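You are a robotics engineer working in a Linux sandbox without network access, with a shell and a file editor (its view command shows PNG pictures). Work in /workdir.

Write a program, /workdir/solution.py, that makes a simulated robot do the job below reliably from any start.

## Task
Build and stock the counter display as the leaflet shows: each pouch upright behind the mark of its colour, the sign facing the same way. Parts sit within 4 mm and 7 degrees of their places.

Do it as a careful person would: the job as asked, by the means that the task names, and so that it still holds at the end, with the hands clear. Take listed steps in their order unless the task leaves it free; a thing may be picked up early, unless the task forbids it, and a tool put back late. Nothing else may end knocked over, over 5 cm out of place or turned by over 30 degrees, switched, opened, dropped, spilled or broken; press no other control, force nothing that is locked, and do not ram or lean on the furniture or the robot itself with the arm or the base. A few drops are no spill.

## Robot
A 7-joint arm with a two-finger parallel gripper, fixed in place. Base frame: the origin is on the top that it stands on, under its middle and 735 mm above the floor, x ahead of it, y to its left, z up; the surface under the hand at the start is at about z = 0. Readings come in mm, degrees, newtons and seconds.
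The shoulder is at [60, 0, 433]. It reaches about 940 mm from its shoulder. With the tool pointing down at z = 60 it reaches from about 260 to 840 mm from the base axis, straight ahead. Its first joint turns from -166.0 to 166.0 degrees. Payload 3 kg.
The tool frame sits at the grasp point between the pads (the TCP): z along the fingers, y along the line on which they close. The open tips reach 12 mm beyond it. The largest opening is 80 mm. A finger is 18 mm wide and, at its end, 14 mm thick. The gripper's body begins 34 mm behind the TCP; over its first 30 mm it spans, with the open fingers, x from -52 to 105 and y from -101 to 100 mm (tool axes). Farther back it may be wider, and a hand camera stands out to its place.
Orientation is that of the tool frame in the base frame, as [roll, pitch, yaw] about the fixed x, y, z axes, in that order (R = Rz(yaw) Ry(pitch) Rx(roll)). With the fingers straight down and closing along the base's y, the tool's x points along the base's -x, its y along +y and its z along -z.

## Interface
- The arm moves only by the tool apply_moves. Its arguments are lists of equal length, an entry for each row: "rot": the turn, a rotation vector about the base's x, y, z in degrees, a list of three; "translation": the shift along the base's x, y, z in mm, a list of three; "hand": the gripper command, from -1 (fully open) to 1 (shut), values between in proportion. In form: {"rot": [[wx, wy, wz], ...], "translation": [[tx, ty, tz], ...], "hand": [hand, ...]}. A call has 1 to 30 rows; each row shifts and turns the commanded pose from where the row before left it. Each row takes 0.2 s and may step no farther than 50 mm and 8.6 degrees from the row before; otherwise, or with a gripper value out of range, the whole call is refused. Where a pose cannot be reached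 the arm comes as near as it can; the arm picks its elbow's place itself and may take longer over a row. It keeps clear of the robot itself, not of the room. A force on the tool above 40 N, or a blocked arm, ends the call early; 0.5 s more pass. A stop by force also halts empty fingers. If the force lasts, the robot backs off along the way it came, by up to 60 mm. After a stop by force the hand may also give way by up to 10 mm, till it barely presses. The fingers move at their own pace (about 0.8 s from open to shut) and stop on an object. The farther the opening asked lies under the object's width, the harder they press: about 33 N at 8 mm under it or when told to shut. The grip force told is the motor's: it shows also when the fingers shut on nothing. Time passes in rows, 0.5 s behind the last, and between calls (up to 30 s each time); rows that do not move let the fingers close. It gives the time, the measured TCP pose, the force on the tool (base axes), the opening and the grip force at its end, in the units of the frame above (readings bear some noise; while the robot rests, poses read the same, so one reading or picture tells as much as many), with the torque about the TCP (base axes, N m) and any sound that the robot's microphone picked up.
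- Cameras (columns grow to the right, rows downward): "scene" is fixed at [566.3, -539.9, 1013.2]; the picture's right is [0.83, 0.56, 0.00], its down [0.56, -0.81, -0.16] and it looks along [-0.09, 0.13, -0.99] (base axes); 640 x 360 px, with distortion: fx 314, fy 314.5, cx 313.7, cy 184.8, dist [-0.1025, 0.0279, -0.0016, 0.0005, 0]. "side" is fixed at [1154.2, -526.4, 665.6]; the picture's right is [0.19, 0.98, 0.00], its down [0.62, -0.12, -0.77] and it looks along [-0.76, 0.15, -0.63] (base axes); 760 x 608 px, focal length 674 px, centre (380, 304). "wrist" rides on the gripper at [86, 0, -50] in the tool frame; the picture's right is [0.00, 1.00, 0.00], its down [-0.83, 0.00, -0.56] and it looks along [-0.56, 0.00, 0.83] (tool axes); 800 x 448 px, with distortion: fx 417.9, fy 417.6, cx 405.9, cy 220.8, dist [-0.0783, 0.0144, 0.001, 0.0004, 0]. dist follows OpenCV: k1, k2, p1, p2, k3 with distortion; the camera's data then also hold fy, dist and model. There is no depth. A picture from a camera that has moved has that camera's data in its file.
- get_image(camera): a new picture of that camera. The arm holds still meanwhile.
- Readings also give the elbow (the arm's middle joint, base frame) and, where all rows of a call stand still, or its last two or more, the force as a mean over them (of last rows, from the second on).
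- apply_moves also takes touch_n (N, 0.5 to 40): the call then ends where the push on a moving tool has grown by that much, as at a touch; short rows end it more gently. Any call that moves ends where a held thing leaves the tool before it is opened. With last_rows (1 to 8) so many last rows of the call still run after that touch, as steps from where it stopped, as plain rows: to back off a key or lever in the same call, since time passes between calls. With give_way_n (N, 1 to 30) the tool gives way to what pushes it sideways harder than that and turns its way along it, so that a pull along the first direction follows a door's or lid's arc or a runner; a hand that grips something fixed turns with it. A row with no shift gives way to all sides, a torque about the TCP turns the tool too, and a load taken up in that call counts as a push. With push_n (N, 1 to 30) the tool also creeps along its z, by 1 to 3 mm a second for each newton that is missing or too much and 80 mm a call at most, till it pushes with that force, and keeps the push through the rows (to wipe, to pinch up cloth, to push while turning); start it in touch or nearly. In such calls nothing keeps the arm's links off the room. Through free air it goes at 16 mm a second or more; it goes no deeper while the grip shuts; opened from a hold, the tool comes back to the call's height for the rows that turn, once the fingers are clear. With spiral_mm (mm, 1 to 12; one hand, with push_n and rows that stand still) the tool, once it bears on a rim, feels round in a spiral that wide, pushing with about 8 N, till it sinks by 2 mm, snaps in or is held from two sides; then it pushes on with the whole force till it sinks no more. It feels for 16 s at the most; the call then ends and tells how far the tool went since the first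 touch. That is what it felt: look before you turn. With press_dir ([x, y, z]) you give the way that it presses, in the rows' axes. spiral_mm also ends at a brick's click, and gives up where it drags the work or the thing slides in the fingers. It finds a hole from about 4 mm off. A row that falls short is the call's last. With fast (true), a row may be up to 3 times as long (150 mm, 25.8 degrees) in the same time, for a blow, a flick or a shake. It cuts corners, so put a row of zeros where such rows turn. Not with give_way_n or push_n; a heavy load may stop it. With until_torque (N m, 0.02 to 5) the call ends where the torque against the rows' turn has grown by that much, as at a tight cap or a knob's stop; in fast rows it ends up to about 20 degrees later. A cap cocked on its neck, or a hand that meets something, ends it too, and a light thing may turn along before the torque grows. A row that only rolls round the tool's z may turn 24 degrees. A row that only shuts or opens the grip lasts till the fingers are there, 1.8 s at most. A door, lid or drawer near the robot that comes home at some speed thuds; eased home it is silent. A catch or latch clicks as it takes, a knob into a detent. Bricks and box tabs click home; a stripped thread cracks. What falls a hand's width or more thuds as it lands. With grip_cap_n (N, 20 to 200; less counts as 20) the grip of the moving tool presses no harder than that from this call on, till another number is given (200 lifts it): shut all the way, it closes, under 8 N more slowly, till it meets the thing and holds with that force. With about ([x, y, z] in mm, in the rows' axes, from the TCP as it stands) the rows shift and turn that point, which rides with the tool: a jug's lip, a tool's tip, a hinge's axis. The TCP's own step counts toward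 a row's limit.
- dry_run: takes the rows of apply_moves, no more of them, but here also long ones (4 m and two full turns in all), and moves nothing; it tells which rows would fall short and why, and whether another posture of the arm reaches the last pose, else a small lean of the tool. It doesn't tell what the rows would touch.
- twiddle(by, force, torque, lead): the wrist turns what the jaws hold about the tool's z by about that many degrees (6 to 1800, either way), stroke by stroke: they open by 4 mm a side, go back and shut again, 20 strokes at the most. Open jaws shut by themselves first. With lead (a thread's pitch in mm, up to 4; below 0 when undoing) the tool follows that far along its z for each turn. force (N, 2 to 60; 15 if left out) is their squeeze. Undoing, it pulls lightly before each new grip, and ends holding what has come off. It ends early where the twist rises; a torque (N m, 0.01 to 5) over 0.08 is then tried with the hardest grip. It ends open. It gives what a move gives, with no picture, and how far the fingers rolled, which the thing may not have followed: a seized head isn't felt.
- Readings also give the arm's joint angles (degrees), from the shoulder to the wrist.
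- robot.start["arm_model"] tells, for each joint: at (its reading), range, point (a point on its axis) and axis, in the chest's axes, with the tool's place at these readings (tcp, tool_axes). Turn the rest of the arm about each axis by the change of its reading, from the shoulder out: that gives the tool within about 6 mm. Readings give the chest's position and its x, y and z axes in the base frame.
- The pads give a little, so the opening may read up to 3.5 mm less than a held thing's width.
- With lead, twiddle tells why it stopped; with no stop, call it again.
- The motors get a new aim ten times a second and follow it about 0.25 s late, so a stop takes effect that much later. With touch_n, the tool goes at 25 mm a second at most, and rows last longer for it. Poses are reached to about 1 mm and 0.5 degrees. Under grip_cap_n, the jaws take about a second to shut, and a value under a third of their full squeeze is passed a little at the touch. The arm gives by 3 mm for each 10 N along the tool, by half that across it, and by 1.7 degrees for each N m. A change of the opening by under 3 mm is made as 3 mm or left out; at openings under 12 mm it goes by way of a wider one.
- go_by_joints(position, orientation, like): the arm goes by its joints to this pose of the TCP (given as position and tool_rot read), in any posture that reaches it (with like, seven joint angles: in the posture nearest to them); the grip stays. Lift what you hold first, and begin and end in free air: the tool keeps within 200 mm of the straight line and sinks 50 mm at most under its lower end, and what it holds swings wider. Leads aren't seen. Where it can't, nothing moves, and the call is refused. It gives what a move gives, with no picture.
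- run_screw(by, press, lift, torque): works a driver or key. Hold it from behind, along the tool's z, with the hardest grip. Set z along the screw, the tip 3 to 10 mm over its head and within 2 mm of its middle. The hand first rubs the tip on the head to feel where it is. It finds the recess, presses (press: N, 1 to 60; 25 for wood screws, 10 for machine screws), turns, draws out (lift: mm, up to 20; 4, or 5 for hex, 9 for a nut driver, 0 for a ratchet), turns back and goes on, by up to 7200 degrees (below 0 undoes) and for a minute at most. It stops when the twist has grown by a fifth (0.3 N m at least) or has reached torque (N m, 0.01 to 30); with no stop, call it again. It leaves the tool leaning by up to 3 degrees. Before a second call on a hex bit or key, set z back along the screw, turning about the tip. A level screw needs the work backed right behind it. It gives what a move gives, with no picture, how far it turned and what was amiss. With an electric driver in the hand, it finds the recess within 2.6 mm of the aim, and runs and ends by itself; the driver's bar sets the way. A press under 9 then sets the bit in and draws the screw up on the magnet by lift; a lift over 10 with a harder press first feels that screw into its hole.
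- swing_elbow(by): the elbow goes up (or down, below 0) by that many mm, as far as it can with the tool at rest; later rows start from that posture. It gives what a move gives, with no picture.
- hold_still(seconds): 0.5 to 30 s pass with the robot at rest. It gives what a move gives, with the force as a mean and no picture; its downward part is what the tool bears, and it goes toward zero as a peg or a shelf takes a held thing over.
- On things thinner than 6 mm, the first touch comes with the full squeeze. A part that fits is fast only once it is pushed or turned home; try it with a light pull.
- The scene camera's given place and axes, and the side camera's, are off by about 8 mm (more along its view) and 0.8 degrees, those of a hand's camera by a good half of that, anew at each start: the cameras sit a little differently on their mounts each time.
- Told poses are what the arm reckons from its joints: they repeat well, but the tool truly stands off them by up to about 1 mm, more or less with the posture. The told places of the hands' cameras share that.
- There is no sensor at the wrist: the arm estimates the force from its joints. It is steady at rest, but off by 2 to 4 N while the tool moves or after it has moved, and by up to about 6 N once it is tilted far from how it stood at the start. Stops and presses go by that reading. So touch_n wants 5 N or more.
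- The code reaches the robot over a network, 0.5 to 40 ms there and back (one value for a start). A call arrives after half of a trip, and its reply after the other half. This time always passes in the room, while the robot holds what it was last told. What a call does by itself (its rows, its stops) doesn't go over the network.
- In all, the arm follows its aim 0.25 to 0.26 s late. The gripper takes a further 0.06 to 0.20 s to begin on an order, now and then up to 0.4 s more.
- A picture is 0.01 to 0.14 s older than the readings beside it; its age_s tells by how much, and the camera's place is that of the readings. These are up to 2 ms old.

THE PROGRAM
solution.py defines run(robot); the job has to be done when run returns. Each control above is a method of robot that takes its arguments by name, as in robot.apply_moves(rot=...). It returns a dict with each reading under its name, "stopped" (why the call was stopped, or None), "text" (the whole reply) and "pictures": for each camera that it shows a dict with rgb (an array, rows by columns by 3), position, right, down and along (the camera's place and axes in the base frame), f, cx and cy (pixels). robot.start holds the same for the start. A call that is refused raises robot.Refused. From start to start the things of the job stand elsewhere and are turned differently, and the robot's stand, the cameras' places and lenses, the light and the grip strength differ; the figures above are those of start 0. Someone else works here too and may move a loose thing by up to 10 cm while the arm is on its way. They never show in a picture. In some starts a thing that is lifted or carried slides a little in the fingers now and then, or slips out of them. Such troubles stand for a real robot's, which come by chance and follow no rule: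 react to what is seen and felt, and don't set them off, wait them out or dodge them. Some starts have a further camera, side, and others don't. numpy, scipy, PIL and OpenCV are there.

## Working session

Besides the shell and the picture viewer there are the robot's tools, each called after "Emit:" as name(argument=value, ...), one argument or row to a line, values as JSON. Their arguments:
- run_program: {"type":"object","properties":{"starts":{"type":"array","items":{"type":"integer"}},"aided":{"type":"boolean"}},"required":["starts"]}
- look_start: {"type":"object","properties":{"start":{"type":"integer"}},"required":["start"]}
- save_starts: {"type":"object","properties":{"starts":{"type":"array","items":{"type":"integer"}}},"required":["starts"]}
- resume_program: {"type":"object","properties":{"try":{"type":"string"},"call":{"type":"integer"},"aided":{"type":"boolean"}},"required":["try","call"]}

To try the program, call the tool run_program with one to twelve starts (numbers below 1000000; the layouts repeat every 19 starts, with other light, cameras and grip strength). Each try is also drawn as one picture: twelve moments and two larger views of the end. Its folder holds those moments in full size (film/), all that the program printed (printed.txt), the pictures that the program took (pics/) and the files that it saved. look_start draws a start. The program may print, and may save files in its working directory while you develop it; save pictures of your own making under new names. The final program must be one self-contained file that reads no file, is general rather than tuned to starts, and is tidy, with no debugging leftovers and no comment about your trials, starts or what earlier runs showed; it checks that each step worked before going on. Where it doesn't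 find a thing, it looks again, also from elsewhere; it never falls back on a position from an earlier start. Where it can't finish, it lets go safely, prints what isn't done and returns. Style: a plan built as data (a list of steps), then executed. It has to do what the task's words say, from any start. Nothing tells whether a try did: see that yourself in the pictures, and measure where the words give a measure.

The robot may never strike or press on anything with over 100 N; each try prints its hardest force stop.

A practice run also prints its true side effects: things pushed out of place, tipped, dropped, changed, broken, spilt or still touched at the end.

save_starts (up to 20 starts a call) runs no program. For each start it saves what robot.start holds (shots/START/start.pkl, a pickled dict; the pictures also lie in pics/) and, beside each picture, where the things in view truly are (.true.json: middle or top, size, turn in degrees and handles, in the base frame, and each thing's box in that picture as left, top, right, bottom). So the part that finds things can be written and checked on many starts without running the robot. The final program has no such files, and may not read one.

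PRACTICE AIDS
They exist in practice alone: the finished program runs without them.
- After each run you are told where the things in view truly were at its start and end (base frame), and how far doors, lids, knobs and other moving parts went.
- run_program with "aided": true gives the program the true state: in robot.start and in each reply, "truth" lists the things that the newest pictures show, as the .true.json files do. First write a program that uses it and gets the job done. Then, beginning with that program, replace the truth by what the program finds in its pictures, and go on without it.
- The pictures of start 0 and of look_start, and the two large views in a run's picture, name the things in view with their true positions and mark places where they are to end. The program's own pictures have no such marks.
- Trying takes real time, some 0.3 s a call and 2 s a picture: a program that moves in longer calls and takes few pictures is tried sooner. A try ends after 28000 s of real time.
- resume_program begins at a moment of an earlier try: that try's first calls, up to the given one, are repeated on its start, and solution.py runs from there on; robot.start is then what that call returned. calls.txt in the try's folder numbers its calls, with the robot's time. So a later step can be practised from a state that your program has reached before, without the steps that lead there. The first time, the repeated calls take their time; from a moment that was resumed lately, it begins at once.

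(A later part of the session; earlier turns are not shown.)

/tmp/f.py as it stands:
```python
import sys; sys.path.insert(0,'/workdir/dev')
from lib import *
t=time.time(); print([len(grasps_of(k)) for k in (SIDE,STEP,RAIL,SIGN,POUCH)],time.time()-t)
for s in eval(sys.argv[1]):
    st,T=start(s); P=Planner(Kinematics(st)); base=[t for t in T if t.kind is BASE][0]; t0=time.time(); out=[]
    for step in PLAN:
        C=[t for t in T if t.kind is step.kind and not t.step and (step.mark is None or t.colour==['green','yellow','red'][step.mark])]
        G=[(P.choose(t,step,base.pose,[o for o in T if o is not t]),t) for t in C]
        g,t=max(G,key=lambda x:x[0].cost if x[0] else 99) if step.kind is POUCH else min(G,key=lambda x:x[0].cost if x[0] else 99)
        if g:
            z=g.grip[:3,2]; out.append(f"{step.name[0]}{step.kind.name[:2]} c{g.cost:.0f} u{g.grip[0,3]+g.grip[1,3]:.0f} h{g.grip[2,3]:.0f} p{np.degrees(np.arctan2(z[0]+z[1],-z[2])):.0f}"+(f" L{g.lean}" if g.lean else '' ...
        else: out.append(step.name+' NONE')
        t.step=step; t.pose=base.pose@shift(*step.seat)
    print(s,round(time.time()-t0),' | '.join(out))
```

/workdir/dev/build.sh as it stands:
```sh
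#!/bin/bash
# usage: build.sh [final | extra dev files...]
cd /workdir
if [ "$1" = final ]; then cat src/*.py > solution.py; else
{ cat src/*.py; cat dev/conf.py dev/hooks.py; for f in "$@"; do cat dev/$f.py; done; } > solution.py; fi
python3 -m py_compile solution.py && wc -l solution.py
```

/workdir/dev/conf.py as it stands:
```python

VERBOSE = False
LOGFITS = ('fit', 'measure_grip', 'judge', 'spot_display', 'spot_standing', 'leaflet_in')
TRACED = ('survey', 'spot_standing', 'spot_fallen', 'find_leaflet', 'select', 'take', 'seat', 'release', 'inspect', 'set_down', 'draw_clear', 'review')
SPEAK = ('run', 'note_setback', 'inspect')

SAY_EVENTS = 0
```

```bash
cd /workdir; cat src/50_finding.py src/55_astray.py
```

```text
# ---------------------------------------------------------------- finding things by their colours

@lru_cache(maxsize=None)
def stencils(patch, cell):
    """For each turn, weights on the grid that add up a patch and take away a ring round it."""
    x, y, length, width, _ = patch
    reach = cell * math.ceil((math.hypot(abs(x) + length, abs(y) + width) + 16) / cell)
    cells = np.arange(-reach, reach + 1, cell)
    grid = np.stack(np.meshgrid(cells, cells, [0.0]), -1)[:, :, 0]
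    result = []
    for yaw in range(0, 360, cell):
        local = apply(spin(z=-yaw), grid)
        outside = np.maximum(np.abs(local[..., 0] - x) - length, np.abs(local[..., 1] - y) - width)
        core, ring = np.clip(0.5 - outside / cell, 0, 1), np.clip(2 - np.abs(outside - 10) / cell, 0, 1)
        result.append((core / core.sum() - ring / ring.sum()).astype(np.float32))
    return result


def plane_grid(centre, radius, cell, height=0.0):
    cells = np.arange(-radius, radius + 1, cell)
    return np.stack(np.meshgrid(cells + centre[0], cells + centre[1], [height]), -1)[:, :, 0]


def coloured(views, colour, grid, others=()):
    """For each view, how well each point of a grid shows a colour (0 if it is hidden), and whether it is in sight."""
    seen = np.array([view.open_to(grid.reshape(-1, 3), None, others).reshape(grid.shape[:2]) for view in views])
    return np.array([sample(view.likeness(colour), view.project(grid)).clip(0) for view in views]) * seen, seen


def guesses(views, kind, centre, radius, cell, others=()):
    """Upright things whose coloured patches show at the same place in all the views: (score, thing), best first."""
    grid = plane_grid(centre, radius, cell, kind.floor)

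    @lru_cache(maxsize=None)
    def response(patch, colour):
        values, seen = coloured(views, colour, grid + (0, 0, patch[4]), others)
        plane = np.exp((np.log(values + 0.08) * seen).sum(0) / seen.sum(0).clip(1)) * (seen.sum(0) >= min(2, len(views)))
        return np.array([cv2.filter2D(plane.astype(np.float32), -1, stencil) for stencil in stencils(patch, cell)])

    found = []
    for colours in kind.colourings:
        scores = np.mean([response(patch, colour) for patch, colour in zip(kind.patches, colours)], 0)
        scores = scores[:180 // cell] if kind.reversible else scores
        for _ in range(10):
            turn, row, column = np.unravel_index(scores.argmax(), scores.shape)
            if scores[turn, row, column] < 0.15:
                break
            found.append((scores[turn, row, column], Thing(kind, shift(*grid[row, column]) @ spin(z=cell * turn), colours)))
            near = (turn + np.arange(-60 // cell, 60 // cell + 1)) % len(scores)
            spot = np.abs(apply(inv(found[-1][1].pose), grid)[..., :2] - kind.shape.middle[:2]) < kind.shape.half[:2] + 12
            scores[(near[:, None], *np.nonzero(spot.all(2)))] = 0
    return sorted(found, key=lambda guess: -guess[0])


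def facing(views, sign, others):
    """The sign's pose with its print on its front, or None if neither face shows enough."""
    votes = []
    for view in views:
        slant = unit(view.eye[:3, 3] - sign.middle) @ sign.pose[:3, 1]
        points = apply(sign.pose, box(np.arange(-90, 90, 1.5), (math.copysign(3, slant),), np.arange(38, 60, 1.5)))
        points = points[view.open_to(points, None, others)]
        if abs(slant) > 0.18 and len(points) > 1000:
            red, green, _ = sample(view.smooth, view.project(points)[None])[0].clip(0).T + 8
            printed = np.ptp(np.percentile(np.log(green / red), (10, 90))) > 0.12
            votes.append(-slant if printed else slant)
    return sign.pose @ spin(z=0 if sum(votes) > 0 else 180) if votes else None


def identify(views, kind, centre, known, wanted):
    """The standing parts of a kind, other than the known ones, whose colours and edges the views show."""
    fits = []
    inside = [guess for guess in guesses(views, kind, centre, 300, 3, known) if math.dist(guess[1].middle, centre) < 250]
    for score, guess in inside[:wanted + 12]:
        if not any(guess.overlaps(other) for other in known):
            fit = fit_edges(views, kind.shape, guess.pose, (4, 4, 0.6, 0.3, 0.3, 3), known, kind.axes)
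            if fit.good(kind.sure - 0.1):
                fits.append((fit.support + fit.ends + score, replace(guess, pose=fit.pose)))
    found = []
    for _, thing in sorted(fits, key=lambda fit: -fit[0]):
        if len(found) < wanted and not any(thing.overlaps(other) for other in known + found):
            found.append(thing)
    return found


def leaflet_in(views, centre, known):
    """The leaflet faces the work: printed paper in nearly all views, with the counter showing round its foot."""
    @lru_cache(maxsize=None)
    def shown(colour, height, quantile):
        values, seen = coloured(views, colour, plane_grid(centre, 700, 10, height))
        rank = np.rint((seen.sum(0) - 1).clip(0) * quantile).astype(int)
        return np.where(seen.any(0), np.take_along_axis(np.sort(values + 2 * ~seen, 0), rank[None], 0)[0], 0.1)

    across = np.linspace(-200, 200, 21)
    tests = [('counter', 0, 0.85, box(across, (-14,), (0,)))]
    tests += [('counter', 0, 0.85, box((x, 1.08 * x), (-5, 10, 25), (0,))) for x in (-222, 222)]
    tests += [('paper', z, 0.3, box(across, (0.7 * z,), (0,))) for z in (6, 45, 90)]
    tests += [('pink', z, 0.6, box(across, (0.7 * z,), (0,))) for z in (45, 125)]
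    bearings, distances, turns = box(np.arange(0, 360, 2.5), range(130, 400, 10), range(-39, 40, 3)).T
    poses = shift(*centre[:2]) @ nudges(5, bearings) @ nudges(1, distances) @ nudges(5, turns)
    scores = 0
    for *test, points in tests:
        columns, rows = np.rint((apply(poses, points) - centre)[..., :2] / 10 + 70).astype(int).T
        scores = scores + np.log(0.03 + shown(*test)[rows, columns].mean(0))
    fit = fit_edges(views, leaflet_shape(0), poses[scores.argmax()], (20, 7, 0.5, 0.5, 0.5, 3), known, np.eye(4))
    return Thing(LEAFLET, fit.pose) if scores.max() > -7.5 and fit.good(0.45) else None


def next_lead(hints, visited):
    """The place most worth a look, from hints (worth, place) and the places looked at already."""
    worth, places = (np.array(column, float) for column in zip(*hints))
    for place in visited:
        worth *= 1 - 0.8 * np.exp(-(np.linalg.norm((places - place)[:, :2], axis=1) / 150) ** 2)
    near = np.linalg.norm(places - places[worth.argmax()], axis=1) < 200
    return np.average(places[near], axis=0, weights=worth[near] ** 3)


def ring(centre, radius):
    return [centre + apply(spin(z=angle), (radius, 0, 0)) for angle in range(0, 360, 60)]


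def counter_tint(views, base):
    """The colour of the counter's top, from just round the base."""
    points = apply(base.pose, np.vstack([np.linspace(*side, 25) for side in outline(box((-130, 130), (-80, 80), (0,))[[0, 1, 3, 2]])]))
    tints = [sample(view.tint, view.project(points)[None])[0, view.open_to(points, None, [base])] for view in views]
    return np.median(np.vstack(tints), axis=0)


# ---------------------------------------------------------------- finding parts that have fallen


@lru_cache(maxsize=None)
def facets(kind):
    """Points spread evenly over what is coloured of a part, and the normals there.  A label counts most."""
    corners = np.vstack([kind.shape.points, box((-20, 20), (-5, 5), (7,))]) if kind is POUCH else kind.shape.hull
    hull = ConvexHull(corners)
    triangles = corners[hull.simplices]
    areas = np.linalg.norm(np.cross(triangles[:, 1] - triangles[:, 0], triangles[:, 2] - triangles[:, 0]), axis=1)
    chosen = np.searchsorted(np.cumsum(areas) / areas.sum(), (np.arange(160) + 0.5) / 160)
    points = (np.random.default_rng(0).dirichlet(np.ones(3), len(chosen))[:, :, None] * triangles[chosen]).sum(1)
    weights = np.where(points[:, 2] > 61, 2.5, 0.7) if kind is POUCH else np.ones(len(points))
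    return points, hull.equations[chosen, :3] * weights[:, None]


def distinct(kind, poses, count):
    """The first poses that put a part elsewhere than those before them."""
    marks = apply(poses, kind.shape.middle + box(*zip(-kind.shape.half, kind.shape.half)))
    chosen, left = [], np.ones(len(poses), bool)
    while left.any() and len(chosen) < count:
        chosen.append(left.argmax())
        left &= np.linalg.norm(marks[:, :, None] - marks[chosen[-1]], axis=3).min(2).mean(1) > 9
    return poses[chosen]


class Evidence:
    """Where the views show a part's colour that no known thing accounts for."""

    def __init__(self, views, kind, colour, known):
        self.kind, self.random, self.layers = kind, np.random.default_rng(0), []
        for view in views:
            alike = np.isfinite(view.depths([part for thing in known for part in thing.showing(colour)]))
            gains = np.interp(cv2.GaussianBlur(view.likeness(colour), (0, 0), 1.5), (0, 0.3, 0.9), (-1, 0, 1))
            explained = cv2.dilate(alike.astype(np.uint8), np.ones((7, 7))) > 0
            self.layers.append((view, np.where(explained, np.minimum(gains, 0.2), gains), view.depths(known)))

    def at(self, points):
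        """For each view, from 1 where a point has that colour to -1 where it has not."""
        for view, gains, depths in self.layers:
            pixels = view.project(points)
            columns, rows = np.moveaxis(np.clip(np.rint(pixels), 0, view.size - 1).astype(int), -1, 0)
            shown = view.contains(pixels) & ((points - view.eye[:3, 3]) @ view.eye[:3, 2] < depths[rows, columns] + 5)
            yield view, np.where(shown, gains[rows, columns], -0.1)

    def sunk(self, poses):
        return -apply(poses, self.kind.shape.hull)[..., 2].min(1).clip(max=0)

    def score(self, poses):
        """How much of that colour the part covers in each pose, less what else it covers."""
        points, normals = facets(self.kind)
        points, total = apply(poses, points), 0
        for view, gains in self.at(points):
            sights = view.eye[:3, 3] - points.mean(1)
            sights = np.einsum('nij,ni->nj', poses[:, :3, :3], sights / np.linalg.norm(sights, axis=1, keepdims=True))
            total = total + (gains * (sights @ normals.T).clip(0)).mean(1)
        return 4 * total / len(self.layers) - 0.03 * self.sunk(poses)

    def scatter(self, seeds, count=9000):
        """Poses near those in which a part may rest, each with some point of it on a seed; the best first."""
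        random = self.random
        poses = nudge(random.normal(size=(count, 6)) * (0, 0, 0, 15, 15, 0)) @ nudges(5, random.uniform(0, 360, count))
        poses = poses @ random.choice(STANCES, count)
        anchors = np.einsum('nij,nj->ni', poses[:, :3, :3], random.choice(facets(self.kind)[0], count))
        poses[:, :3, 3] = random.choice(seeds, count) - anchors
        poses[:, 2, 3] += self.sunk(poses)
        return poses[np.argsort(-self.score(poses))]

    def improve(self, poses, sizes):
        """Lets each pose climb by random steps of these sizes; the best first."""
        middle, rows = shift(*self.kind.shape.middle), np.arange(len(poses))
        for size in sizes:
            shape = (len(poses), 1500 // len(poses), 6)
            steps = size * self.random.normal(size=shape) * self.random.uniform(0, 1.2, shape)
            steps[:, 0] = 0
            trials = poses[:, None] @ middle @ nudge(steps.reshape(-1, 6)).reshape(*shape[:2], 4, 4) @ inv(middle)
            poses = trials[rows, self.score(trials.reshape(-1, 4, 4)).reshape(shape[:2]).argmax(1)]
        return poses[np.argsort(-self.score(poses))]


def find_astray(views, kind, colour, centre, known):
    """The fit of a part at any height and tilt, from its colour and its edges, or None."""
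    evidence = Evidence(views, kind, colour, known)
    grid = box(*[np.arange(middle - 280, middle + 281, 8) for middle in centre[:2]], np.arange(4, 200, 8))
    seeds = grid[np.mean([gains for _, gains in evidence.at(grid)], 0) > 0.25]
    if len(seeds) < 5:
        return None
    poses = evidence.improve(distinct(kind, evidence.scatter(seeds), 50), (10, 8, 6))
    poses = evidence.improve(distinct(kind, poses, 14), (5, 4, 3))
    lengthwise = shift(*kind.shape.middle) @ spin(y=90 * (kind.shape.half.argmax() == 2))
    rolls = [lengthwise @ spin(z=end) @ spin(x=roll) @ inv(lengthwise) for end in (0, 180) for roll in range(0, 360, 90)]
    poses = evidence.improve(np.array([place @ roll for place in distinct(kind, poses, 3) for roll in rolls]), (7, 5, 4, 3, 2, 1.5))
    scores, fits = evidence.score(poses), []
    if scores[0] < 0.12:
        return None
    starts = poses[scores > 0.6 * scores[0]][:10]
    for doubt in (4, 8, 12, 6):
        for place in starts:
            fit = fit_edges(views, kind.shape, place, (doubt,) * 3 + (2 + doubt / 2,) * 3, known)
            fit = fit_edges(views, kind.shape, fit.pose, ADRIFT, known)
            if fit.count < 40 or any(Thing(kind, fit.pose).pierces(other) for other in known):
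                fit.support = 0.0
            fits.append((fit.support + 0.2 * evidence.score(fit.pose[None])[0] / scores[0], fit))
        leaders = [fit for _, fit in sorted(fits, key=lambda fit: -fit[0])[:3]]
        if leaders[0].support > 0.8:
            break
        starts = [*poses[:3], *[fit.pose for fit in leaders], *[laid(kind, fit.pose) for fit in leaders]]
    return leaders[0] if leaders[0].support > kind.sure + 0.04 else None
```

```bash
cd /workdir; cat src/20_vision.py
```

```text
# ---------------------------------------------------------------- pictures and edge fitting

# Doubts for edge fits: shifts along and turns about the x, y and z of a part or, for a held one, of the tool.
STILL = (1.5, 1.5, 0.6, 0.3, 0.3, 0.7)
ACROSS = (0.3, 1.2, 0.4, 0.3, 0.3, 0.7)
REGISTERED = (1, 1, 1, 0.1, 0.1, 0.1)
ADRIFT = (1.5, 1.5, 1.5, 2, 2, 2)
ROUGH = (7, 7, 10, 1.2, 1.2, 3)
FIRM = (0.8, 1.2, 0.6, 0.4, 0.4, 0.4)
SLID = (1, 1.2, 6, 0.6, 3, 0.5)
SWUNG = (3, 1.2, 6, 0.6, 14, 0.5)
TWISTED = (3, 3, 3, 6, 5, 4)


def sample(image, pixels):
    return cv2.remap(image, pixels.astype(np.float32), None, cv2.INTER_CUBIC, borderMode=cv2.BORDER_REPLICATE)


class View:
    """One picture with its camera.  eye is the camera's pose: x right, y down, z along the view."""

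    def __init__(self, picture):
        self.rgb = np.asarray(picture['rgb'])
        self.smooth = cv2.GaussianBlur(self.rgb.astype(np.float32), (0, 0), 0.6)
        axes = Rotation.from_matrix(np.array([picture[key] for key in ('right', 'down', 'along')]).T).as_matrix()
        self.told = pose(axes, picture['position'])
        self.eye = self.told
        self.focal = np.array([picture['f'], picture.get('fy', picture['f'])])
        self.centre = np.array([picture['cx'], picture['cy']])
        self.lens = picture.get('dist', [0] * 5)
        self.size = np.array(self.rgb.shape[1::-1])
        self.tool = None
        self.opening = None
        self.carried = []
        self.counter_tint = None
        self.likenesses = {}

    @cached_property
    def vividness(self):
        """How pure the colour is, with thin lettering filled in."""
        purity = 1 - (self.smooth.min(2) + 8) / (self.smooth.max(2) + 8)
        return cv2.morphologyEx(purity, cv2.MORPH_CLOSE, cv2.getStructuringElement(cv2.MORPH_ELLIPSE, (7, 7)))

    @cached_property
    def tint(self):
        return -np.diff(np.log(cv2.GaussianBlur(self.smooth, (0, 0), 1).clip(0) + 8))

    def likeness(self, colour):
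        """How well each pixel shows a colour, from 0 to 1."""
        if colour in self.likenesses:
            return self.likenesses[colour]
        if colour in TINTS:
            off = (self.tint - self.counter_tint - TINTS[colour][:2]) / TINTS[colour][2:]
            likeness = np.exp(-0.7 * (off ** 4).sum(2))
        else:
            hue, width, purity = COLOURS[colour]
            hues = cv2.cvtColor(self.smooth, cv2.COLOR_RGB2HSV)[..., 0]
            likeness = np.exp(-(wrap(hues - hue) / width) ** 4) * np.clip(0.5 + (self.vividness - purity) / 0.16, 0, 1)
        return self.likenesses.setdefault(colour, likeness.astype(np.float32))

    def project(self, points, eye=None):
        """Pixels of the points; those behind or far beside the camera land outside the picture."""
        local = apply(inv(self.eye if eye is None else eye), points)
        depth = np.maximum(local[..., 2], 1e-3)
        x, y = np.clip(local[..., 0] / depth, -1.6, 1.6), np.clip(local[..., 1] / depth, -1.6, 1.6)
        k1, k2, p1, p2, k3 = self.lens
        r2 = x * x + y * y
        gain = 1 + r2 * (k1 + r2 * (k2 + r2 * k3))
        bent = np.stack([x * gain + 2 * p1 * x * y + p2 * (r2 + 2 * x * x),
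                         y * gain + 2 * p2 * x * y + p1 * (r2 + 2 * y * y)], -1)
        return bent * self.focal + self.centre

    def contains(self, pixels, margin=5):
        return ((pixels > margin) & (pixels < self.size - 1 - margin)).all(-1)

    def blocked(self, points, others, shape=None):
        """At what share of its length each line of sight meets the hand, its load or another thing; inf if not."""
        blockers = [(other.shape, other.pose, 0.8) for other in (*others, *self.carried)]
        if shape is not None:
            blockers.append((*shape, -0.1))
        if self.tool is not None:
            blockers.append((finger_shape(round(self.opening)), self.tool, 2.0))
        shares = np.full(len(points), np.inf)
        for blocker, place, grown in blockers:
            back = inv(place)
            local, eye = apply(back, points), apply(back, self.eye[:3, 3])
            ray = local - eye
            share = np.clip(ray @ (blocker.middle - eye) / (ray * ray).sum(1), 0, 1)
            close = np.linalg.norm(eye + share[:, None] * ray - blocker.middle, axis=1) < blocker.radius + 3
            if close.any():
                shares[close] = np.minimum(shares[close], blocker.entry(eye, local[close], grown))
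        return shares

    def open_to(self, points, shape=None, others=()):
        """Which points are in the picture and not hidden."""
        seen = self.contains(self.project(points))
        seen[seen] = np.isinf(self.blocked(points[seen], others, shape))
        return seen

    def depths(self, things):
        """How far along the view the things are at each pixel; inf where there is none."""
        grid = np.stack(np.meshgrid(*[np.arange(1.5, size, 4) for size in self.size]), -1)
        flat = cv2.undistortPoints(((grid - self.centre) / self.focal).reshape(-1, 1, 2), np.eye(3), np.array(self.lens, float))
        shares = self.blocked(apply(self.eye, 2000 * np.c_[flat[:, 0], np.ones(len(flat))]), things)
        return 2000 * shares.reshape(grid.shape[:2]).repeat(4, 0).repeat(4, 1)[:self.size[1], :self.size[0]]


class Probes:
    """Short scans across the edges that a thing should show in a view."""

    def __init__(self, view, shape, place, chosen, reach):
        self.view, self.reach = view, reach
        self.local = shape.points[chosen]
        points = apply(place, self.local)
        self.pixels = view.project(points)
        along = view.project(points + shape.tangents[chosen] @ place[:3, :3].T) - self.pixels
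        along /= np.linalg.norm(along, axis=1, keepdims=True) + 1e-9
        self.normals = along[:, ::-1] * (-1, 1)
        self.weights = self.uncrowded(shape.edge_numbers[chosen])
        steps = np.arange(-reach - 1, reach + 1.1, 0.5)
        line = self.pixels[:, None] + steps[:, None] * self.normals[:, None]
        image = view.vividness if shape.labelled else view.smooth
        scan = sum(sample(image, line + k * along[:, None]) for k in (-1.5, 0, 1.5)) / 3
        if shape.labelled:
            slope = 6 * (scan[:, :-2] - scan[:, 2:]).clip(0)
        else:
            scan /= 2 * np.sqrt(scan.mean((1, 2), keepdims=True).clip(0) + 20)
            slope = np.linalg.norm(scan[:, 2:] - scan[:, :-2], axis=2)
        before, self.slope, after = slope[:, :-2], slope[:, 1:-1], slope[:, 2:]
        floor = max(0.1, 2.2 * np.percentile(slope, 30))
        self.peaks = (self.slope > before) & (self.slope >= after) & (self.slope > floor)
        self.strength = np.where(self.peaks, self.slope / (self.slope + 3 * floor), 0)
        self.offsets = steps[2:-2] + 0.25 * (before - after) / np.minimum(before - 2 * self.slope + after, -1e-6)

    def uncrowded(self, edge_numbers):
        """Less weight where a parallel edge lies so close that the two blur into one."""
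        weights = np.ones(len(self.pixels))
        a, b = cKDTree(self.pixels).query_pairs(9, output_type='ndarray').T
        across = np.abs(((self.pixels[a] - self.pixels[b]) * self.normals[a]).sum(1))
        parallel = np.abs((self.normals[a] * self.normals[b]).sum(1)) > 0.95
        crowded = (edge_numbers[a] != edge_numbers[b]) & parallel & (across < 3.2)
        weights[a[crowded]] = weights[b[crowded]] = 0.15
        return weights

    def slopes(self, transforms):
        """How far each edge moves across itself under each of these changed poses (thing, eye)."""
        moved = [self.view.project(apply(place, self.local), eye) for place, eye in transforms]
        return ((np.array(moved) - self.pixels) * self.normals).sum(2).T

    def votes(self, offsets, blur):
        """The support for each column of trial offsets."""
        width = np.arange(-int(4 * blur) - 1, int(4 * blur) + 2)
        table = np.zeros_like(self.strength)
        padded = np.pad(self.strength, ((0, 0), (len(width) // 2,) * 2))
        for start, k in enumerate(width):
            np.maximum(table, padded[:, start:start + table.shape[1]] * np.exp(-(k / 2 / blur) ** 2 / 2), out=table)
        table[:, [0, -1]] = 0
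        index = np.clip(np.rint(2 * (offsets + self.reach)), 0, table.shape[1] - 1).astype(int)
        return self.weights @ np.take_along_axis(table, index, 1)

    def nearest(self, blur):
        """The offset of the likeliest edge in each scan, and its weight (0 where there is none)."""
        score = np.where(self.peaks, np.sqrt(self.slope) * np.exp(-(self.offsets / blur) ** 2 / 2), 0)
        rows, best = np.arange(len(score)), score.argmax(1)
        return self.offsets[rows, best], self.strength[rows, best] * self.weights

    def found(self):
        return (self.peaks & (np.abs(self.offsets) < 0.9)).any(1)


@dataclass
class Fit:
    pose: np.ndarray
    support: float = 0.0    # the share of the expected edges that are there
    count: float = 0.0      # how many edge points were expected
    ends: float = 0.0       # the same share for the edges that fix the place along the pivot's x

    def good(self, support=0.6, count=25):
        return self.support >= support and self.count >= count


def probe(views, shape, place, others, reach, shown=None):
    """Probes for each view, and which edge points they stand for."""
    if shown is None:
        shown = [view.open_to(apply(place, shape.points), (shape, place), others) for view in views]
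    return [Probes(view, shape, place, chosen, reach) for view, chosen in zip(views, shown) if chosen.sum() > 3], shown


def fit_edges(views, shape, place, doubt, others=(), pivot=None):
    """Moves a shape from a guessed pose till its edges lie on those in the views.

    doubt holds the guess's standard deviations: shifts along and turns about the axes of pivot,
    a pose in the shape's frame.
    """
    doubt = np.maximum(np.array(doubt, float), 1e-4)
    pivot = shift(*shape.middle) if pivot is None else pivot
    change, width = np.zeros(6), 1.0
    random = np.random.default_rng(0)

    def placed(step):
        return place @ pivot @ nudge(step) @ inv(pivot)

    def linear(probes):
        return probes.slopes([(placed(change + 0.01 * axis), None) for axis in np.eye(6)]) / 0.01

    for _ in range(4):
        scans, _ = probe(views, shape, placed(change), others, 1)
        if not scans:
            return Fit(place)
        slopes = [linear(scan) for scan in scans]
        sway = np.percentile(np.linalg.norm(np.vstack(slopes) * doubt * width, axis=1), 70)
        if sway < 1:
            break
        scans, _ = probe(views, shape, placed(change), others, int(min(3 * sway + 3, 70)))
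        trials, scale = random.normal(size=(1500, 6)) * doubt * width, width
        for _ in range(3):
            trials[0] = 0 if scale == width else trials[0]
            score = sum(scan.votes(slope @ trials.T, max(0.7, sway * scale / width / 5))
                        for scan, slope in zip(scans, slopes))
            score = score / (score.max() + 1e-9) - 0.004 * (((change + trials) / doubt) ** 2).sum(1)
            leaders = trials[np.argsort(-score)[:20]]
            scale *= 0.4
            trials = np.vstack([leaders, np.repeat(leaders, 30, 0) + random.normal(size=(600, 6)) * doubt * scale])
        change, width = change + leaders[0], width * 0.3
    shown = None
    for blur in (2.5, 2.0, 1.5, 1.2, 1.0, 1.0):
        scans, shown = probe(views, shape, placed(change), others, 5, shown)
        if not scans:
            return Fit(place)
        slopes = np.vstack([linear(scan) for scan in scans])
        offsets, weights = np.hstack([scan.nearest(blur) for scan in scans])
        step = np.zeros(6)
        for _ in range(4):
            trust = weights / (1 + ((offsets - slopes @ step) / (0.4 * blur)) ** 2) ** 2 / EDGE_NOISE ** 2
            normal = slopes.T * trust @ slopes + np.diag(doubt ** -2)
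            step = np.linalg.solve(normal, slopes.T @ (trust * offsets) - change / doubt ** 2)
        change += step
    weights, found = np.hstack([(scan.weights, scan.found()) for scan in scans])
    across = weights * (np.abs(slopes[:, 0]) > 0.3 * np.linalg.norm(slopes[:, :3], axis=1))
    return Fit(placed(change), weights @ found / weights.sum(), weights.sum(), across @ found / (across.sum() + 1))


def calibrate(views, shape, place, mount):
    """Fits the hand camera's offset on its mount and a level shape's pose to views from all round.

    Returns the offset, the pose, and the worst view's share of edges that are where they should be.
    """
    doubt = np.r_[6, 6, 12, 1, 1, 1, 20, 20, 0.7, 0.1, 0.1, 5, np.tile([0.3, 0.3, 0.3, 0.03, 0.03, 0.03], len(views))]
    sightings = []
    for view in views:
        view.eye = view.told @ mount
        own = fit_edges([view], shape, place, (6, 6, 6, 0.8, 0.8, 1.5))
        own = fit_edges([view], shape, own.pose, (1, 1, 2, 0.5, 0.5, 0.3))
        scans, _ = probe([view], shape, own.pose, (), 5)
        if not scans or not own.good():
            return mount, place, 0.0
        offsets, weights = scans[0].nearest(1.0)
        sightings.append((scans[0], offsets, weights / (1 + (offsets / 0.4) ** 2) ** 2))
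    level = shift(*place[:2, 3]) @ spin(z=yaw_of(place))

    def misfits(values):
        return [scan.slopes([(level @ nudge(values[6:12]), scan.view.told @ nudge(values[:6]) @ nudge(wobble))])[:, 0]
                - offsets for (scan, offsets, _), wobble in zip(sightings, values[12:].reshape(-1, 6))]

    def cost(values):
        edges = [misfit * np.sqrt(weights) / EDGE_NOISE for misfit, (_, _, weights) in zip(misfits(values), sightings)]
        return np.hstack(edges + [values / doubt])

    values = least_squares(cost, np.zeros(len(doubt)), x_scale=doubt, max_nfev=12).x
    wobble = np.abs(values[12:] / doubt[12:]).max()
    shares = [np.average(np.abs(misfit) < 1, weights=weights) for misfit, (_, _, weights) in zip(misfits(values), sightings)]
    return nudge(values[:6]), level @ nudge(values[6:12]), min(shares) if wobble < 6 else 0.0
```

```bash
cd /workdir; dev/build.sh
```

```text
2231 solution.py
```

Emit:
run_program(
  starts=[11,32,37,45],
  aided=true,
)

```text
start 11: the program ran to its end; ended at 1404 s after 883 calls; force stops 0; side effects: none; picture: runs/035_start11/film.png
truly, at the start (base frame, mm): display base middle [325.0, -247.0, 12.0], turned -168.0 degrees; display side middle [205.0, -642.0, 90.0], turned 87.0 degrees; display side middle [209.0, -552.0, 90.0], turned 87.0 degrees; blue step block middle [400.0, 9.0, 37.0], turned 91.0 degrees; pink rail middle [420.0, -602.0, 24.0], turned 87.0 degrees; pink rail middle [380.0, -600.0, 24.0], turned 87.0 degrees; pink rail middle [340.0, -598.0, 24.0], turned 87.0 degrees; yellow sign board middle [300.0, -596.0, 40.0], turned 87.0 degrees; chilli pouch middle [339.0, -72.0, 52.0], turned 91.0 degrees; lime pouch middle [337.0, 8.0, 52.0], turned 91.0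 degrees; cheese pouch middle [336.0, 88.0, 52.0], turned 91.0 degrees; cheese pouch middle [259.0, -73.0, 52.0], turned 91.0 degrees; chilli pouch middle [257.0, 7.0, 52.0], turned 91.0 degrees; lime pouch middle [256.0, 87.0, 52.0], turned 91.0 degrees; pouch tray middle [292.0, 8.0, 13.0], turned 91.0 degrees
truly, at the end (base frame, mm): display base middle [325.0, -247.0, 12.0], turned -168.0 degrees; display side middle [232.0, -267.0, 94.0], turned -168.0 degrees; display side middle [418.0, -228.0, 94.0], turned -168.0 degrees; blue step block middle [328.0, -255.0, 47.0], turned -168.0 degrees; pink rail middle [316.0, -208.0, 48.0], turned 12.0 degrees; pink rail middle [323.0, -240.0, 88.0], turned 12.0 degrees; pink rail middle [331.0, -271.0, 123.0], turned -168.0 degrees; yellow sign board middle [334.0, -286.0, 176.0], turned -168.0 degrees; chilli pouch middle [270.0, -266.0, 110.0], turned -168.0 degrees; lime pouch middle [379.0, -210.0, 70.0], turned -169.0 degrees; cheese pouch middle [319.0, -223.0, 70.0], turned 11.0 degrees; cheese pouch middle [328.0, -255.0, 110.0], turned 11.0 degrees; chilli pouch middle [264.0, -235.0, 70.0], turned 12.0 degrees; lime pouch middle [384.0, -243.0, 110.0], turned 12.0 degrees; pouch tray middle [279.0, 8.0, 13.0], turned 90.0 degrees
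Setback: the left side does not sit as it should
Setback: the left side will not go in
Setback: a move was stopped: a pose is out of reach
The display is done.
   base [ 325.4 -246.4] -168.6 marks ('green', 'yellow', 'red')
END calls 883 pics 184 time 1403.8 cpu 211

start 32: the program ran to its end; ended at 3376 s after 1678 calls; force stops 0; side effects: none; picture: runs/035_start32/film.png
truly, at the start (base frame, mm): display base middle [440.0, -364.0, 12.0], turned -28.0 degrees; display side middle [90.0, -272.0, 90.0], turned 2.0 degrees; display side middle [180.0, -269.0, 90.0], turned 2.0 degrees; blue step block middle [744.0, -456.0, 37.0], turned -2.0 degrees; pink rail middle [146.0, -483.0, 24.0], turned 2.0 degrees; pink rail middle [145.0, -443.0, 24.0], turned 2.0 degrees; pink rail middle [144.0, -403.0, 24.0], turned 2.0 degrees; yellow sign board middle [143.0, -363.0, 40.0], turned 2.0 degrees; chilli pouch middle [666.0, -390.0, 52.0], turned -2.0 degrees; lime pouch middle [746.0, -393.0, 52.0], turned -2.0 degrees; cheese pouch middle [826.0, -395.0, 52.0], turned -2.0 degrees; cheese pouch middle [669.0, -310.0, 52.0], turned -2.0 degrees; chilli pouch middle [749.0, -313.0, 52.0], turned -2.0 degrees; lime pouch middle [829.0, -315.0, 52.0], turned -2.0 degrees; counter display leaflet middle [540.0, -34.0, 133.0], turned -10.0 degrees
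truly, at the end (base frame, mm): display base middle [440.0, -362.0, 12.0], turned -28.0 degrees; display side middle [524.0, -406.0, 94.0], turned -28.0 degrees; display side middle [357.0, -317.0, 94.0], turned -28.0 degrees; blue step block middle [444.0, -355.0, 47.0], turned -28.0 degrees; pink rail middle [422.0, -397.0, 48.0], turned -28.0 degrees; pink rail middle [437.0, -368.0, 88.0], turned -28.0 degrees; pink rail middle [453.0, -340.0, 123.0], turned -28.0 degrees; yellow sign board middle [313.0, -448.0, 12.0], turned 157.0 degrees; chilli pouch middle [497.0, -382.0, 110.0], turned -28.0 degrees; lime pouch middle [375.0, -357.0, 70.0], turned -28.0 degrees; cheese pouch middle [445.0, -354.0, 110.0], turned -28.0 degrees; cheese pouch middle [429.0, -386.0, 70.0], turned -28.0 degrees; chilli pouch middle [480.0, -411.0, 70.0], turned -29.0 degrees; lime pouch middle [392.0, -327.0, 110.0], turned -29.0 degrees; counter display leaflet middle [540.0, -34.0, 133.0], turned -10.0 degrees; pouch tray middle [747.0, -350.0, 13.0], turned -2.0 degrees
Setback: a move was stopped: stopped in row 5: the held thing left the tool; the commanded pose is now the measured one
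Setback: the fingers met something at the rail
Setback: the fingers met something at the rail
Setback: the rail is not where it was
Setback: a move was stopped: stopped in row 8: the held thing left the tool; the commanded pose is now the measured one
Setback: a move was stopped: stopped in row 4: the held thing left the tool; the commanded pose is now the measured one
Setback: the fingers did not get the sign
Setback: the base is not to be found
Setback: the base is not to be found
Setback: the base is not to be found
Setback: the base is not to be found
Setback: the base is not to be found
Setback: the base is not to be found
Setback: the base is not to be found
Setback: the base is not to be found
Setback: the base is not to be found
Setback: the base is not to be found
Setback: the base is not to be found
Setback: the base is not to be found
Setback: the base is not to be found
Setback: the base is not to be found
Setback: the base is not to be found
Setback: the base is not to be found
Setback: the base is not to be found
Setback: a swing was stopped: the held thing left the tool; the commanded pose is now the measured one
Not done: sign
   base [ 441.8 -361.4] -28.2 marks ('green', 'yellow', 'red')
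END calls 1678 pics 451 time 3376.0 cpu 916

start 37: the program ran to its end; ended at 1126 s after 699 calls; force stops 0; side effects: none; picture: runs/035_start37/film.png
truly, at the start (base frame, mm): display base middle [379.0, -338.0, 12.0], turned 74.0 degrees; display side middle [45.0, -264.0, 90.0], turned 4.0 degrees; display side middle [134.0, -258.0, 90.0], turned 4.0 degrees; blue step block middle [717.0, -494.0, 37.0], turned 6.0 degrees; pink rail middle [110.0, -473.0, 24.0], turned 4.0 degrees; pink rail middle [107.0, -433.0, 24.0], turned 4.0 degrees; pink rail middle [104.0, -393.0, 24.0], turned 4.0 degrees; yellow sign board middle [101.0, -353.0, 40.0], turned 4.0 degrees; chilli pouch middle [631.0, -439.0, 52.0], turned 6.0 degrees; lime pouch middle [711.0, -431.0, 52.0], turned 6.0 degrees; cheese pouch middle [790.0, -423.0, 52.0], turned 6.0 degrees; cheese pouch middle [623.0, -359.0, 52.0], turned 6.0 degrees; chilli pouch middle [703.0, -351.0, 52.0], turned 6.0 degrees; lime pouch middle [783.0, -344.0, 52.0], turned 6.0 degrees; counter display leaflet middle [510.0, -56.0, 133.0], turned -4.0 degrees; pouch tray middle [706.0, -386.0, 13.0], turned 6.0 degrees
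truly, at the end (base frame, mm): display base middle [378.0, -337.0, 12.0], turned 74.0 degrees; display side middle [404.0, -246.0, 94.0], turned 74.0 degrees; display side middle [351.0, -429.0, 94.0], turned 74.0 degrees; blue step block middle [370.0, -336.0, 47.0], turned 74.0 degrees; pink rail middle [416.0, -349.0, 48.0], turned -106.0 degrees; pink rail middle [386.0, -339.0, 88.0], turned -106.0 degrees; pink rail middle [354.0, -331.0, 123.0], turned 73.0 degrees; yellow sign board middle [339.0, -327.0, 176.0], turned 74.0 degrees; chilli pouch middle [387.0, -279.0, 110.0], turned -106.0 degrees; lime pouch middle [384.0, -400.0, 70.0], turned -107.0 degrees; cheese pouch middle [368.0, -337.0, 110.0], turned 74.0 degrees; cheese pouch middle [401.0, -343.0, 70.0], turned -107.0 degrees; chilli pouch middle [418.0, -288.0, 70.0], turned -107.0 degrees; lime pouch middle [354.0, -392.0, 110.0], turned -106.0 degrees; counter display leaflet middle [510.0, -56.0, 133.0], turned -4.0 degrees; pouch tray middle [706.0, -386.0, 13.0], turned 6.0 degrees
The display is done.
   base [ 378.4 -338.5] 73.3 marks ('green', 'yellow', 'red')
END calls 699 pics 141 time 1125.8 cpu 141

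start 45: the program ran to its end; ended at 1080 s after 673 calls; force stops 0; side effects: none; picture: runs/035_start45/film.png
truly, at the start (base frame, mm): display base middle [432.0, -337.0, 12.0], turned -110.0 degrees; display side middle [69.0, -267.0, 90.0], turned 7.0 degrees; display side middle [158.0, -255.0, 90.0], turned 7.0 degrees; blue step block middle [716.0, -491.0, 37.0], turned 1.0 degrees; pink rail middle [146.0, -472.0, 24.0], turned 7.0 degrees; pink rail middle [141.0, -432.0, 24.0], turned 7.0 degrees; pink rail middle [136.0, -393.0, 24.0], turned 7.0 degrees; yellow sign board middle [131.0, -353.0, 40.0], turned 7.0 degrees; chilli pouch middle [635.0, -430.0, 52.0], turned 1.0 degrees; lime pouch middle [715.0, -428.0, 52.0], turned 1.0 degrees; cheese pouch middle [795.0, -427.0, 52.0], turned 1.0 degrees; cheese pouch middle [633.0, -350.0, 52.0], turned 1.0 degrees; chilli pouch middle [713.0, -348.0, 52.0], turned 1.0 degrees; lime pouch middle [793.0, -347.0, 52.0], turned 1.0 degrees; display parts tray middle [130.0, -348.0, 13.0], turned 7.0 degrees; counter display leaflet middle [444.0, -53.0, 133.0], turned 2.0 degrees
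truly, at the end (base frame, mm): display base middle [433.0, -337.0, 12.0], turned -110.0 degrees; display side middle [401.0, -427.0, 94.0], turned -110.0 degrees; display side middle [466.0, -248.0, 94.0], turned -110.0 degrees; blue step block middle [441.0, -341.0, 47.0], turned -110.0 degrees; pink rail middle [396.0, -323.0, 48.0], turned 70.0 degrees; pink rail middle [426.0, -334.0, 88.0], turned -110.0 degrees; pink rail middle [456.0, -345.0, 123.0], turned -110.0 degrees; yellow sign board middle [471.0, -352.0, 176.0], turned -110.0 degrees; chilli pouch middle [421.0, -397.0, 110.0], turned -110.0 degrees; lime pouch middle [430.0, -274.0, 70.0], turned 70.0 degrees; cheese pouch middle [440.0, -341.0, 110.0], turned 70.0 degrees; cheese pouch middle [411.0, -330.0, 70.0], turned 70.0 degrees; chilli pouch middle [391.0, -384.0, 70.0], turned 70.0 degrees; lime pouch middle [460.0, -286.0, 110.0], turned 70.0 degrees; counter display leaflet middle [444.0, -53.0, 133.0], turned 2.0 degrees; pouch tray middle [714.0, -383.0, 13.0], turned 1.0 degrees
The display is done.
   base [ 433.1 -337.9] -109.9 marks ('green', 'yellow', 'red')
END calls 673 pics 137 time 1080.3 cpu 130
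```

```bash
cd /workdir; cat dev/log.sh; grep -n -i -E "setback|EVENT" runs/035_start11/log.txt | head -20; echo; grep -n -i -E "setback|EVENT" runs/035_start32/log.txt | head -50
```

```text
#!/bin/bash
# log.sh RUN_startN from to  -- the log without the survey's noise
grep -n -v -E "spot_display|lead |leaflet|spot_standing|  missing|\['base'\]" /workdir/runs/$1/log.txt | awk -F: -v a=$2 -v b=$3 '$1>=a && $1<=b' | cut -c1-${4:-200}
72:EVENT     held display side v31 off [ 0.62 -5.37  4.27] tilt 6 o=5.9
76:EVENT     held display side v32 off [ 0.72 -7.26  6.2 ] tilt 7 o=5.9
81:EVENT     moved v33 call 134 display side [417.0, -224.0, 101.0] yaw -169.0 tilt 9 from [209.0, -552.0, 90.0] yaw 87.0
93:Setback: the left side does not sit as it should
128:Setback: the left side will not go in
321:EVENT     moved v113 call 545 chilli pouch [335.0, -72.0, 52.0] yaw 91.0 tilt 0 from [339.0, -72.0, 52.0] yaw 91.0
322:EVENT     moved v113 call 545 lime pouch [334.0, 8.0, 52.0] yaw 91.0 tilt 0 from [337.0, 8.0, 52.0] yaw 91.0
323:EVENT     moved v113 call 545 cheese pouch [333.0, 88.0, 52.0] yaw 90.0 tilt 0 from [336.0, 88.0, 52.0] yaw 91.0
324:EVENT     moved v113 call 545 chilli pouch [254.0, 7.0, 52.0] yaw 91.0 tilt 0 from [257.0, 7.0, 52.0] yaw 91.0
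325:EVENT     moved v113 call 545 pouch tray [289.0, 8.0, 13.0] yaw 91.0 tilt 0 from [292.0, 8.0, 13.0] yaw 91.0
353:Setback: a move was stopped: a pose is out of reach
472:EVENT     moved v164 call 794 pouch tray [279.0, 8.0, 13.0] yaw 90.0 tilt 0 from [289.0, 8.0, 13.0] yaw 91.0

138:Setback: a move was stopped: stopped in row 5: the held thing left the tool; the commanded pose is now the measured one
140:EVENT     moved v52 call 236 pink rail [142.0, -535.0, 3.0] yaw 2.0 tilt 90 from [146.0, -483.0, 24.0] yaw 2.0
198:Setback: the fingers met something at the rail
244:Setback: the fingers met something at the rail
298:EVENT     moved v103 call 440 pink rail [124.0, -556.0, 3.0] yaw 1.0 tilt 90 from [142.0, -535.0, 3.0] yaw 2.0
362:EVENT     moved v124 call 532 pink rail [-79.0, -564.0, 3.0] yaw 90.0 tilt 90 from [124.0, -556.0, 3.0] yaw 1.0
364:Setback: the rail is not where it was
416:Setback: a move was stopped: stopped in row 8: the held thing left the tool; the commanded pose is now the measured one
485:EVENT     moved v165 call 707 pink rail [-50.0, -342.0, 110.0] yaw 90.0 tilt 90 from [144.0, -403.0, 24.0] yaw 2.0
563:EVENT     moved v196 call 859 lime pouch [829.0, -318.0, 52.0] yaw -2.0 tilt 0 from [829.0, -315.0, 52.0] yaw -2.0
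590:EVENT     held lime pouch v206 off [ 1.66  0.42 -5.18] tilt 1 o=0.8
595:EVENT     held lime pouch v207 off [ 1.91  1.01 -5.98] tilt 1 o=0.8
602:EVENT     held lime pouch v208 off [ 1.27  1.44 -5.98] tilt 1 o=0.8
623:EVENT     held chilli pouch v216 off [ 0.71  1.2  -4.86] tilt 0 o=1.0
630:EVENT     held chilli pouch v217 off [ 1.15  1.05 -4.96] tilt 0 o=1.0
729:Setback: a move was stopped: stopped in row 4: the held thing left the tool; the commanded pose is now the measured one
731:EVENT     moved v251 call 1159 yellow sign board [152.0, -333.0, 25.0] yaw 2.0 tilt 81 from [143.0, -363.0, 40.0] yaw 2.0
781:Setback: the fingers did not get the sign
783:EVENT     moved v269 call 1241 yellow sign board [394.0, -454.0, 352.0] yaw 62.0 tilt 90 from [143.0, -363.0, 40.0] yaw 2.0
790:EVENT     moved v271 call 1245 yellow sign board [529.0, -253.0, 351.0] yaw -119.0 tilt 90 from [394.0, -454.0, 352.0] yaw 62.0
797:EVENT     moved v273 call 1249 yellow sign board [426.0, -420.0, 350.0] yaw 120.0 tilt 90 from [394.0, -454.0, 352.0] yaw 62.0
798:EVENT     moved v273 call 1249 display parts tray [144.0, -362.0, 13.0] yaw 3.0 tilt 0 from [142.0, -358.0, 13.0] yaw 2.0
805:EVENT     moved v275 call 1253 yellow sign board [385.0, -526.0, 347.0] yaw 0.0 tilt 90 from [394.0, -454.0, 352.0] yaw 62.0
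812:EVENT     moved v277 call 1257 yellow sign board [463.0, -483.0, 347.0] yaw -120.0 tilt 90 from [426.0, -420.0, 350.0] yaw 120.0
818:Setback: the base is not to be found
838:EVENT     moved v284 call 1272 yellow sign board [387.0, -524.0, 347.0] yaw 1.0 tilt 90 from [385.0, -526.0, 347.0] yaw 0.0
845:EVENT     moved v286 call 1276 yellow sign board [432.0, -489.0, 350.0] yaw -120.0 tilt 90 from [463.0, -483.0, 347.0] yaw -120.0
851:Setback: the base is not to be found
858:EVENT     moved v288 call 1283 yellow sign board [509.0, -414.0, 245.0] yaw 120.0 tilt 90 from [463.0, -483.0, 347.0] yaw -120.0
859:EVENT     moved v289 call 1288 yellow sign board [374.0, -309.0, 265.0] yaw 0.0 tilt 90 from [426.0, -420.0, 350.0] yaw 120.0
862:EVENT     moved v291 call 1293 yellow sign board [537.0, -245.0, 350.0] yaw -120.0 tilt 90 from [529.0, -253.0, 351.0] yaw -119.0
869:EVENT     moved v293 call 1297 yellow sign board [424.0, -424.0, 350.0] yaw 120.0 tilt 90 from [426.0, -420.0, 350.0] yaw 120.0
876:EVENT     moved v295 call 1301 yellow sign board [361.0, -527.0, 346.0] yaw 0.0 tilt 90 from [385.0, -526.0, 347.0] yaw 0.0
883:EVENT     moved v297 call 1305 yellow sign board [337.0, -430.0, 339.0] yaw -119.0 tilt 90 from [394.0, -454.0, 352.0] yaw 62.0
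889:Setback: the base is not to be found
891:EVENT     moved v298 call 1308 yellow sign board [496.0, -219.0, 350.0] yaw -119.0 tilt 90 from [529.0, -253.0, 351.0] yaw -119.0
898:EVENT     moved v300 call 1312 yellow sign board [469.0, -289.0, 351.0] yaw -120.0 tilt 90 from [529.0, -253.0, 351.0] yaw -119.0
905:EVENT     moved v302 call 1316 yellow sign board [601.0, -592.0, 342.0] yaw 120.0 tilt 90 from [463.0, -483.0, 347.0] yaw -120.0
912:EVENT     moved v304 call 1320 yellow sign board [258.0, -343.0, 345.0] yaw 0.0 tilt 90 from [337.0, -430.0, 339.0] yaw -119.0
919:EVENT     moved v306 call 1324 yellow sign board [361.0, -473.0, 336.0] yaw -120.0 tilt 90 from [394.0, -454.0, 352.0] yaw 62.0
925:Setback: the base is not to be found
927:EVENT     moved v307 call 1327 yellow sign board [495.0, -220.0, 347.0] yaw -120.0 tilt 90 from [496.0, -219.0, 350.0] yaw -119.0
934:EVENT     moved v309 call 1331 yellow sign board [467.0, -289.0, 347.0] yaw -120.0 tilt 90 from [469.0, -289.0, 351.0] yaw -120.0
941:EVENT     moved v311 call 1335 yellow sign board [600.0, -590.0, 339.0] yaw 120.0 tilt 90 from [601.0, -592.0, 342.0] yaw 120.0
948:EVENT     moved v313 call 1339 yellow sign board [191.0, -529.0, 335.0] yaw 0.0 tilt 90 from [361.0, -527.0, 346.0] yaw 0.0
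955:EVENT     moved v315 call 1343 yellow sign board [464.0, -224.0, 347.0] yaw -120.0 tilt 90 from [495.0, -220.0, 347.0] yaw -120.0
961:Setback: the base is not to be found
975:EVENT     moved v320 call 1354 yellow sign board [598.0, -588.0, 335.0] yaw 120.0 tilt 90 from [600.0, -590.0, 339.0] yaw 120.0
982:EVENT     moved v322 call 1358 yellow sign board [255.0, -341.0, 341.0] yaw 0.0 tilt 90 from [258.0, -343.0, 345.0] yaw 0.0
989:EVENT     moved v324 call 1362 yellow sign board [361.0, -476.0, 330.0] yaw -120.0 tilt 90 from [361.0, -473.0, 336.0] yaw -120.0
```

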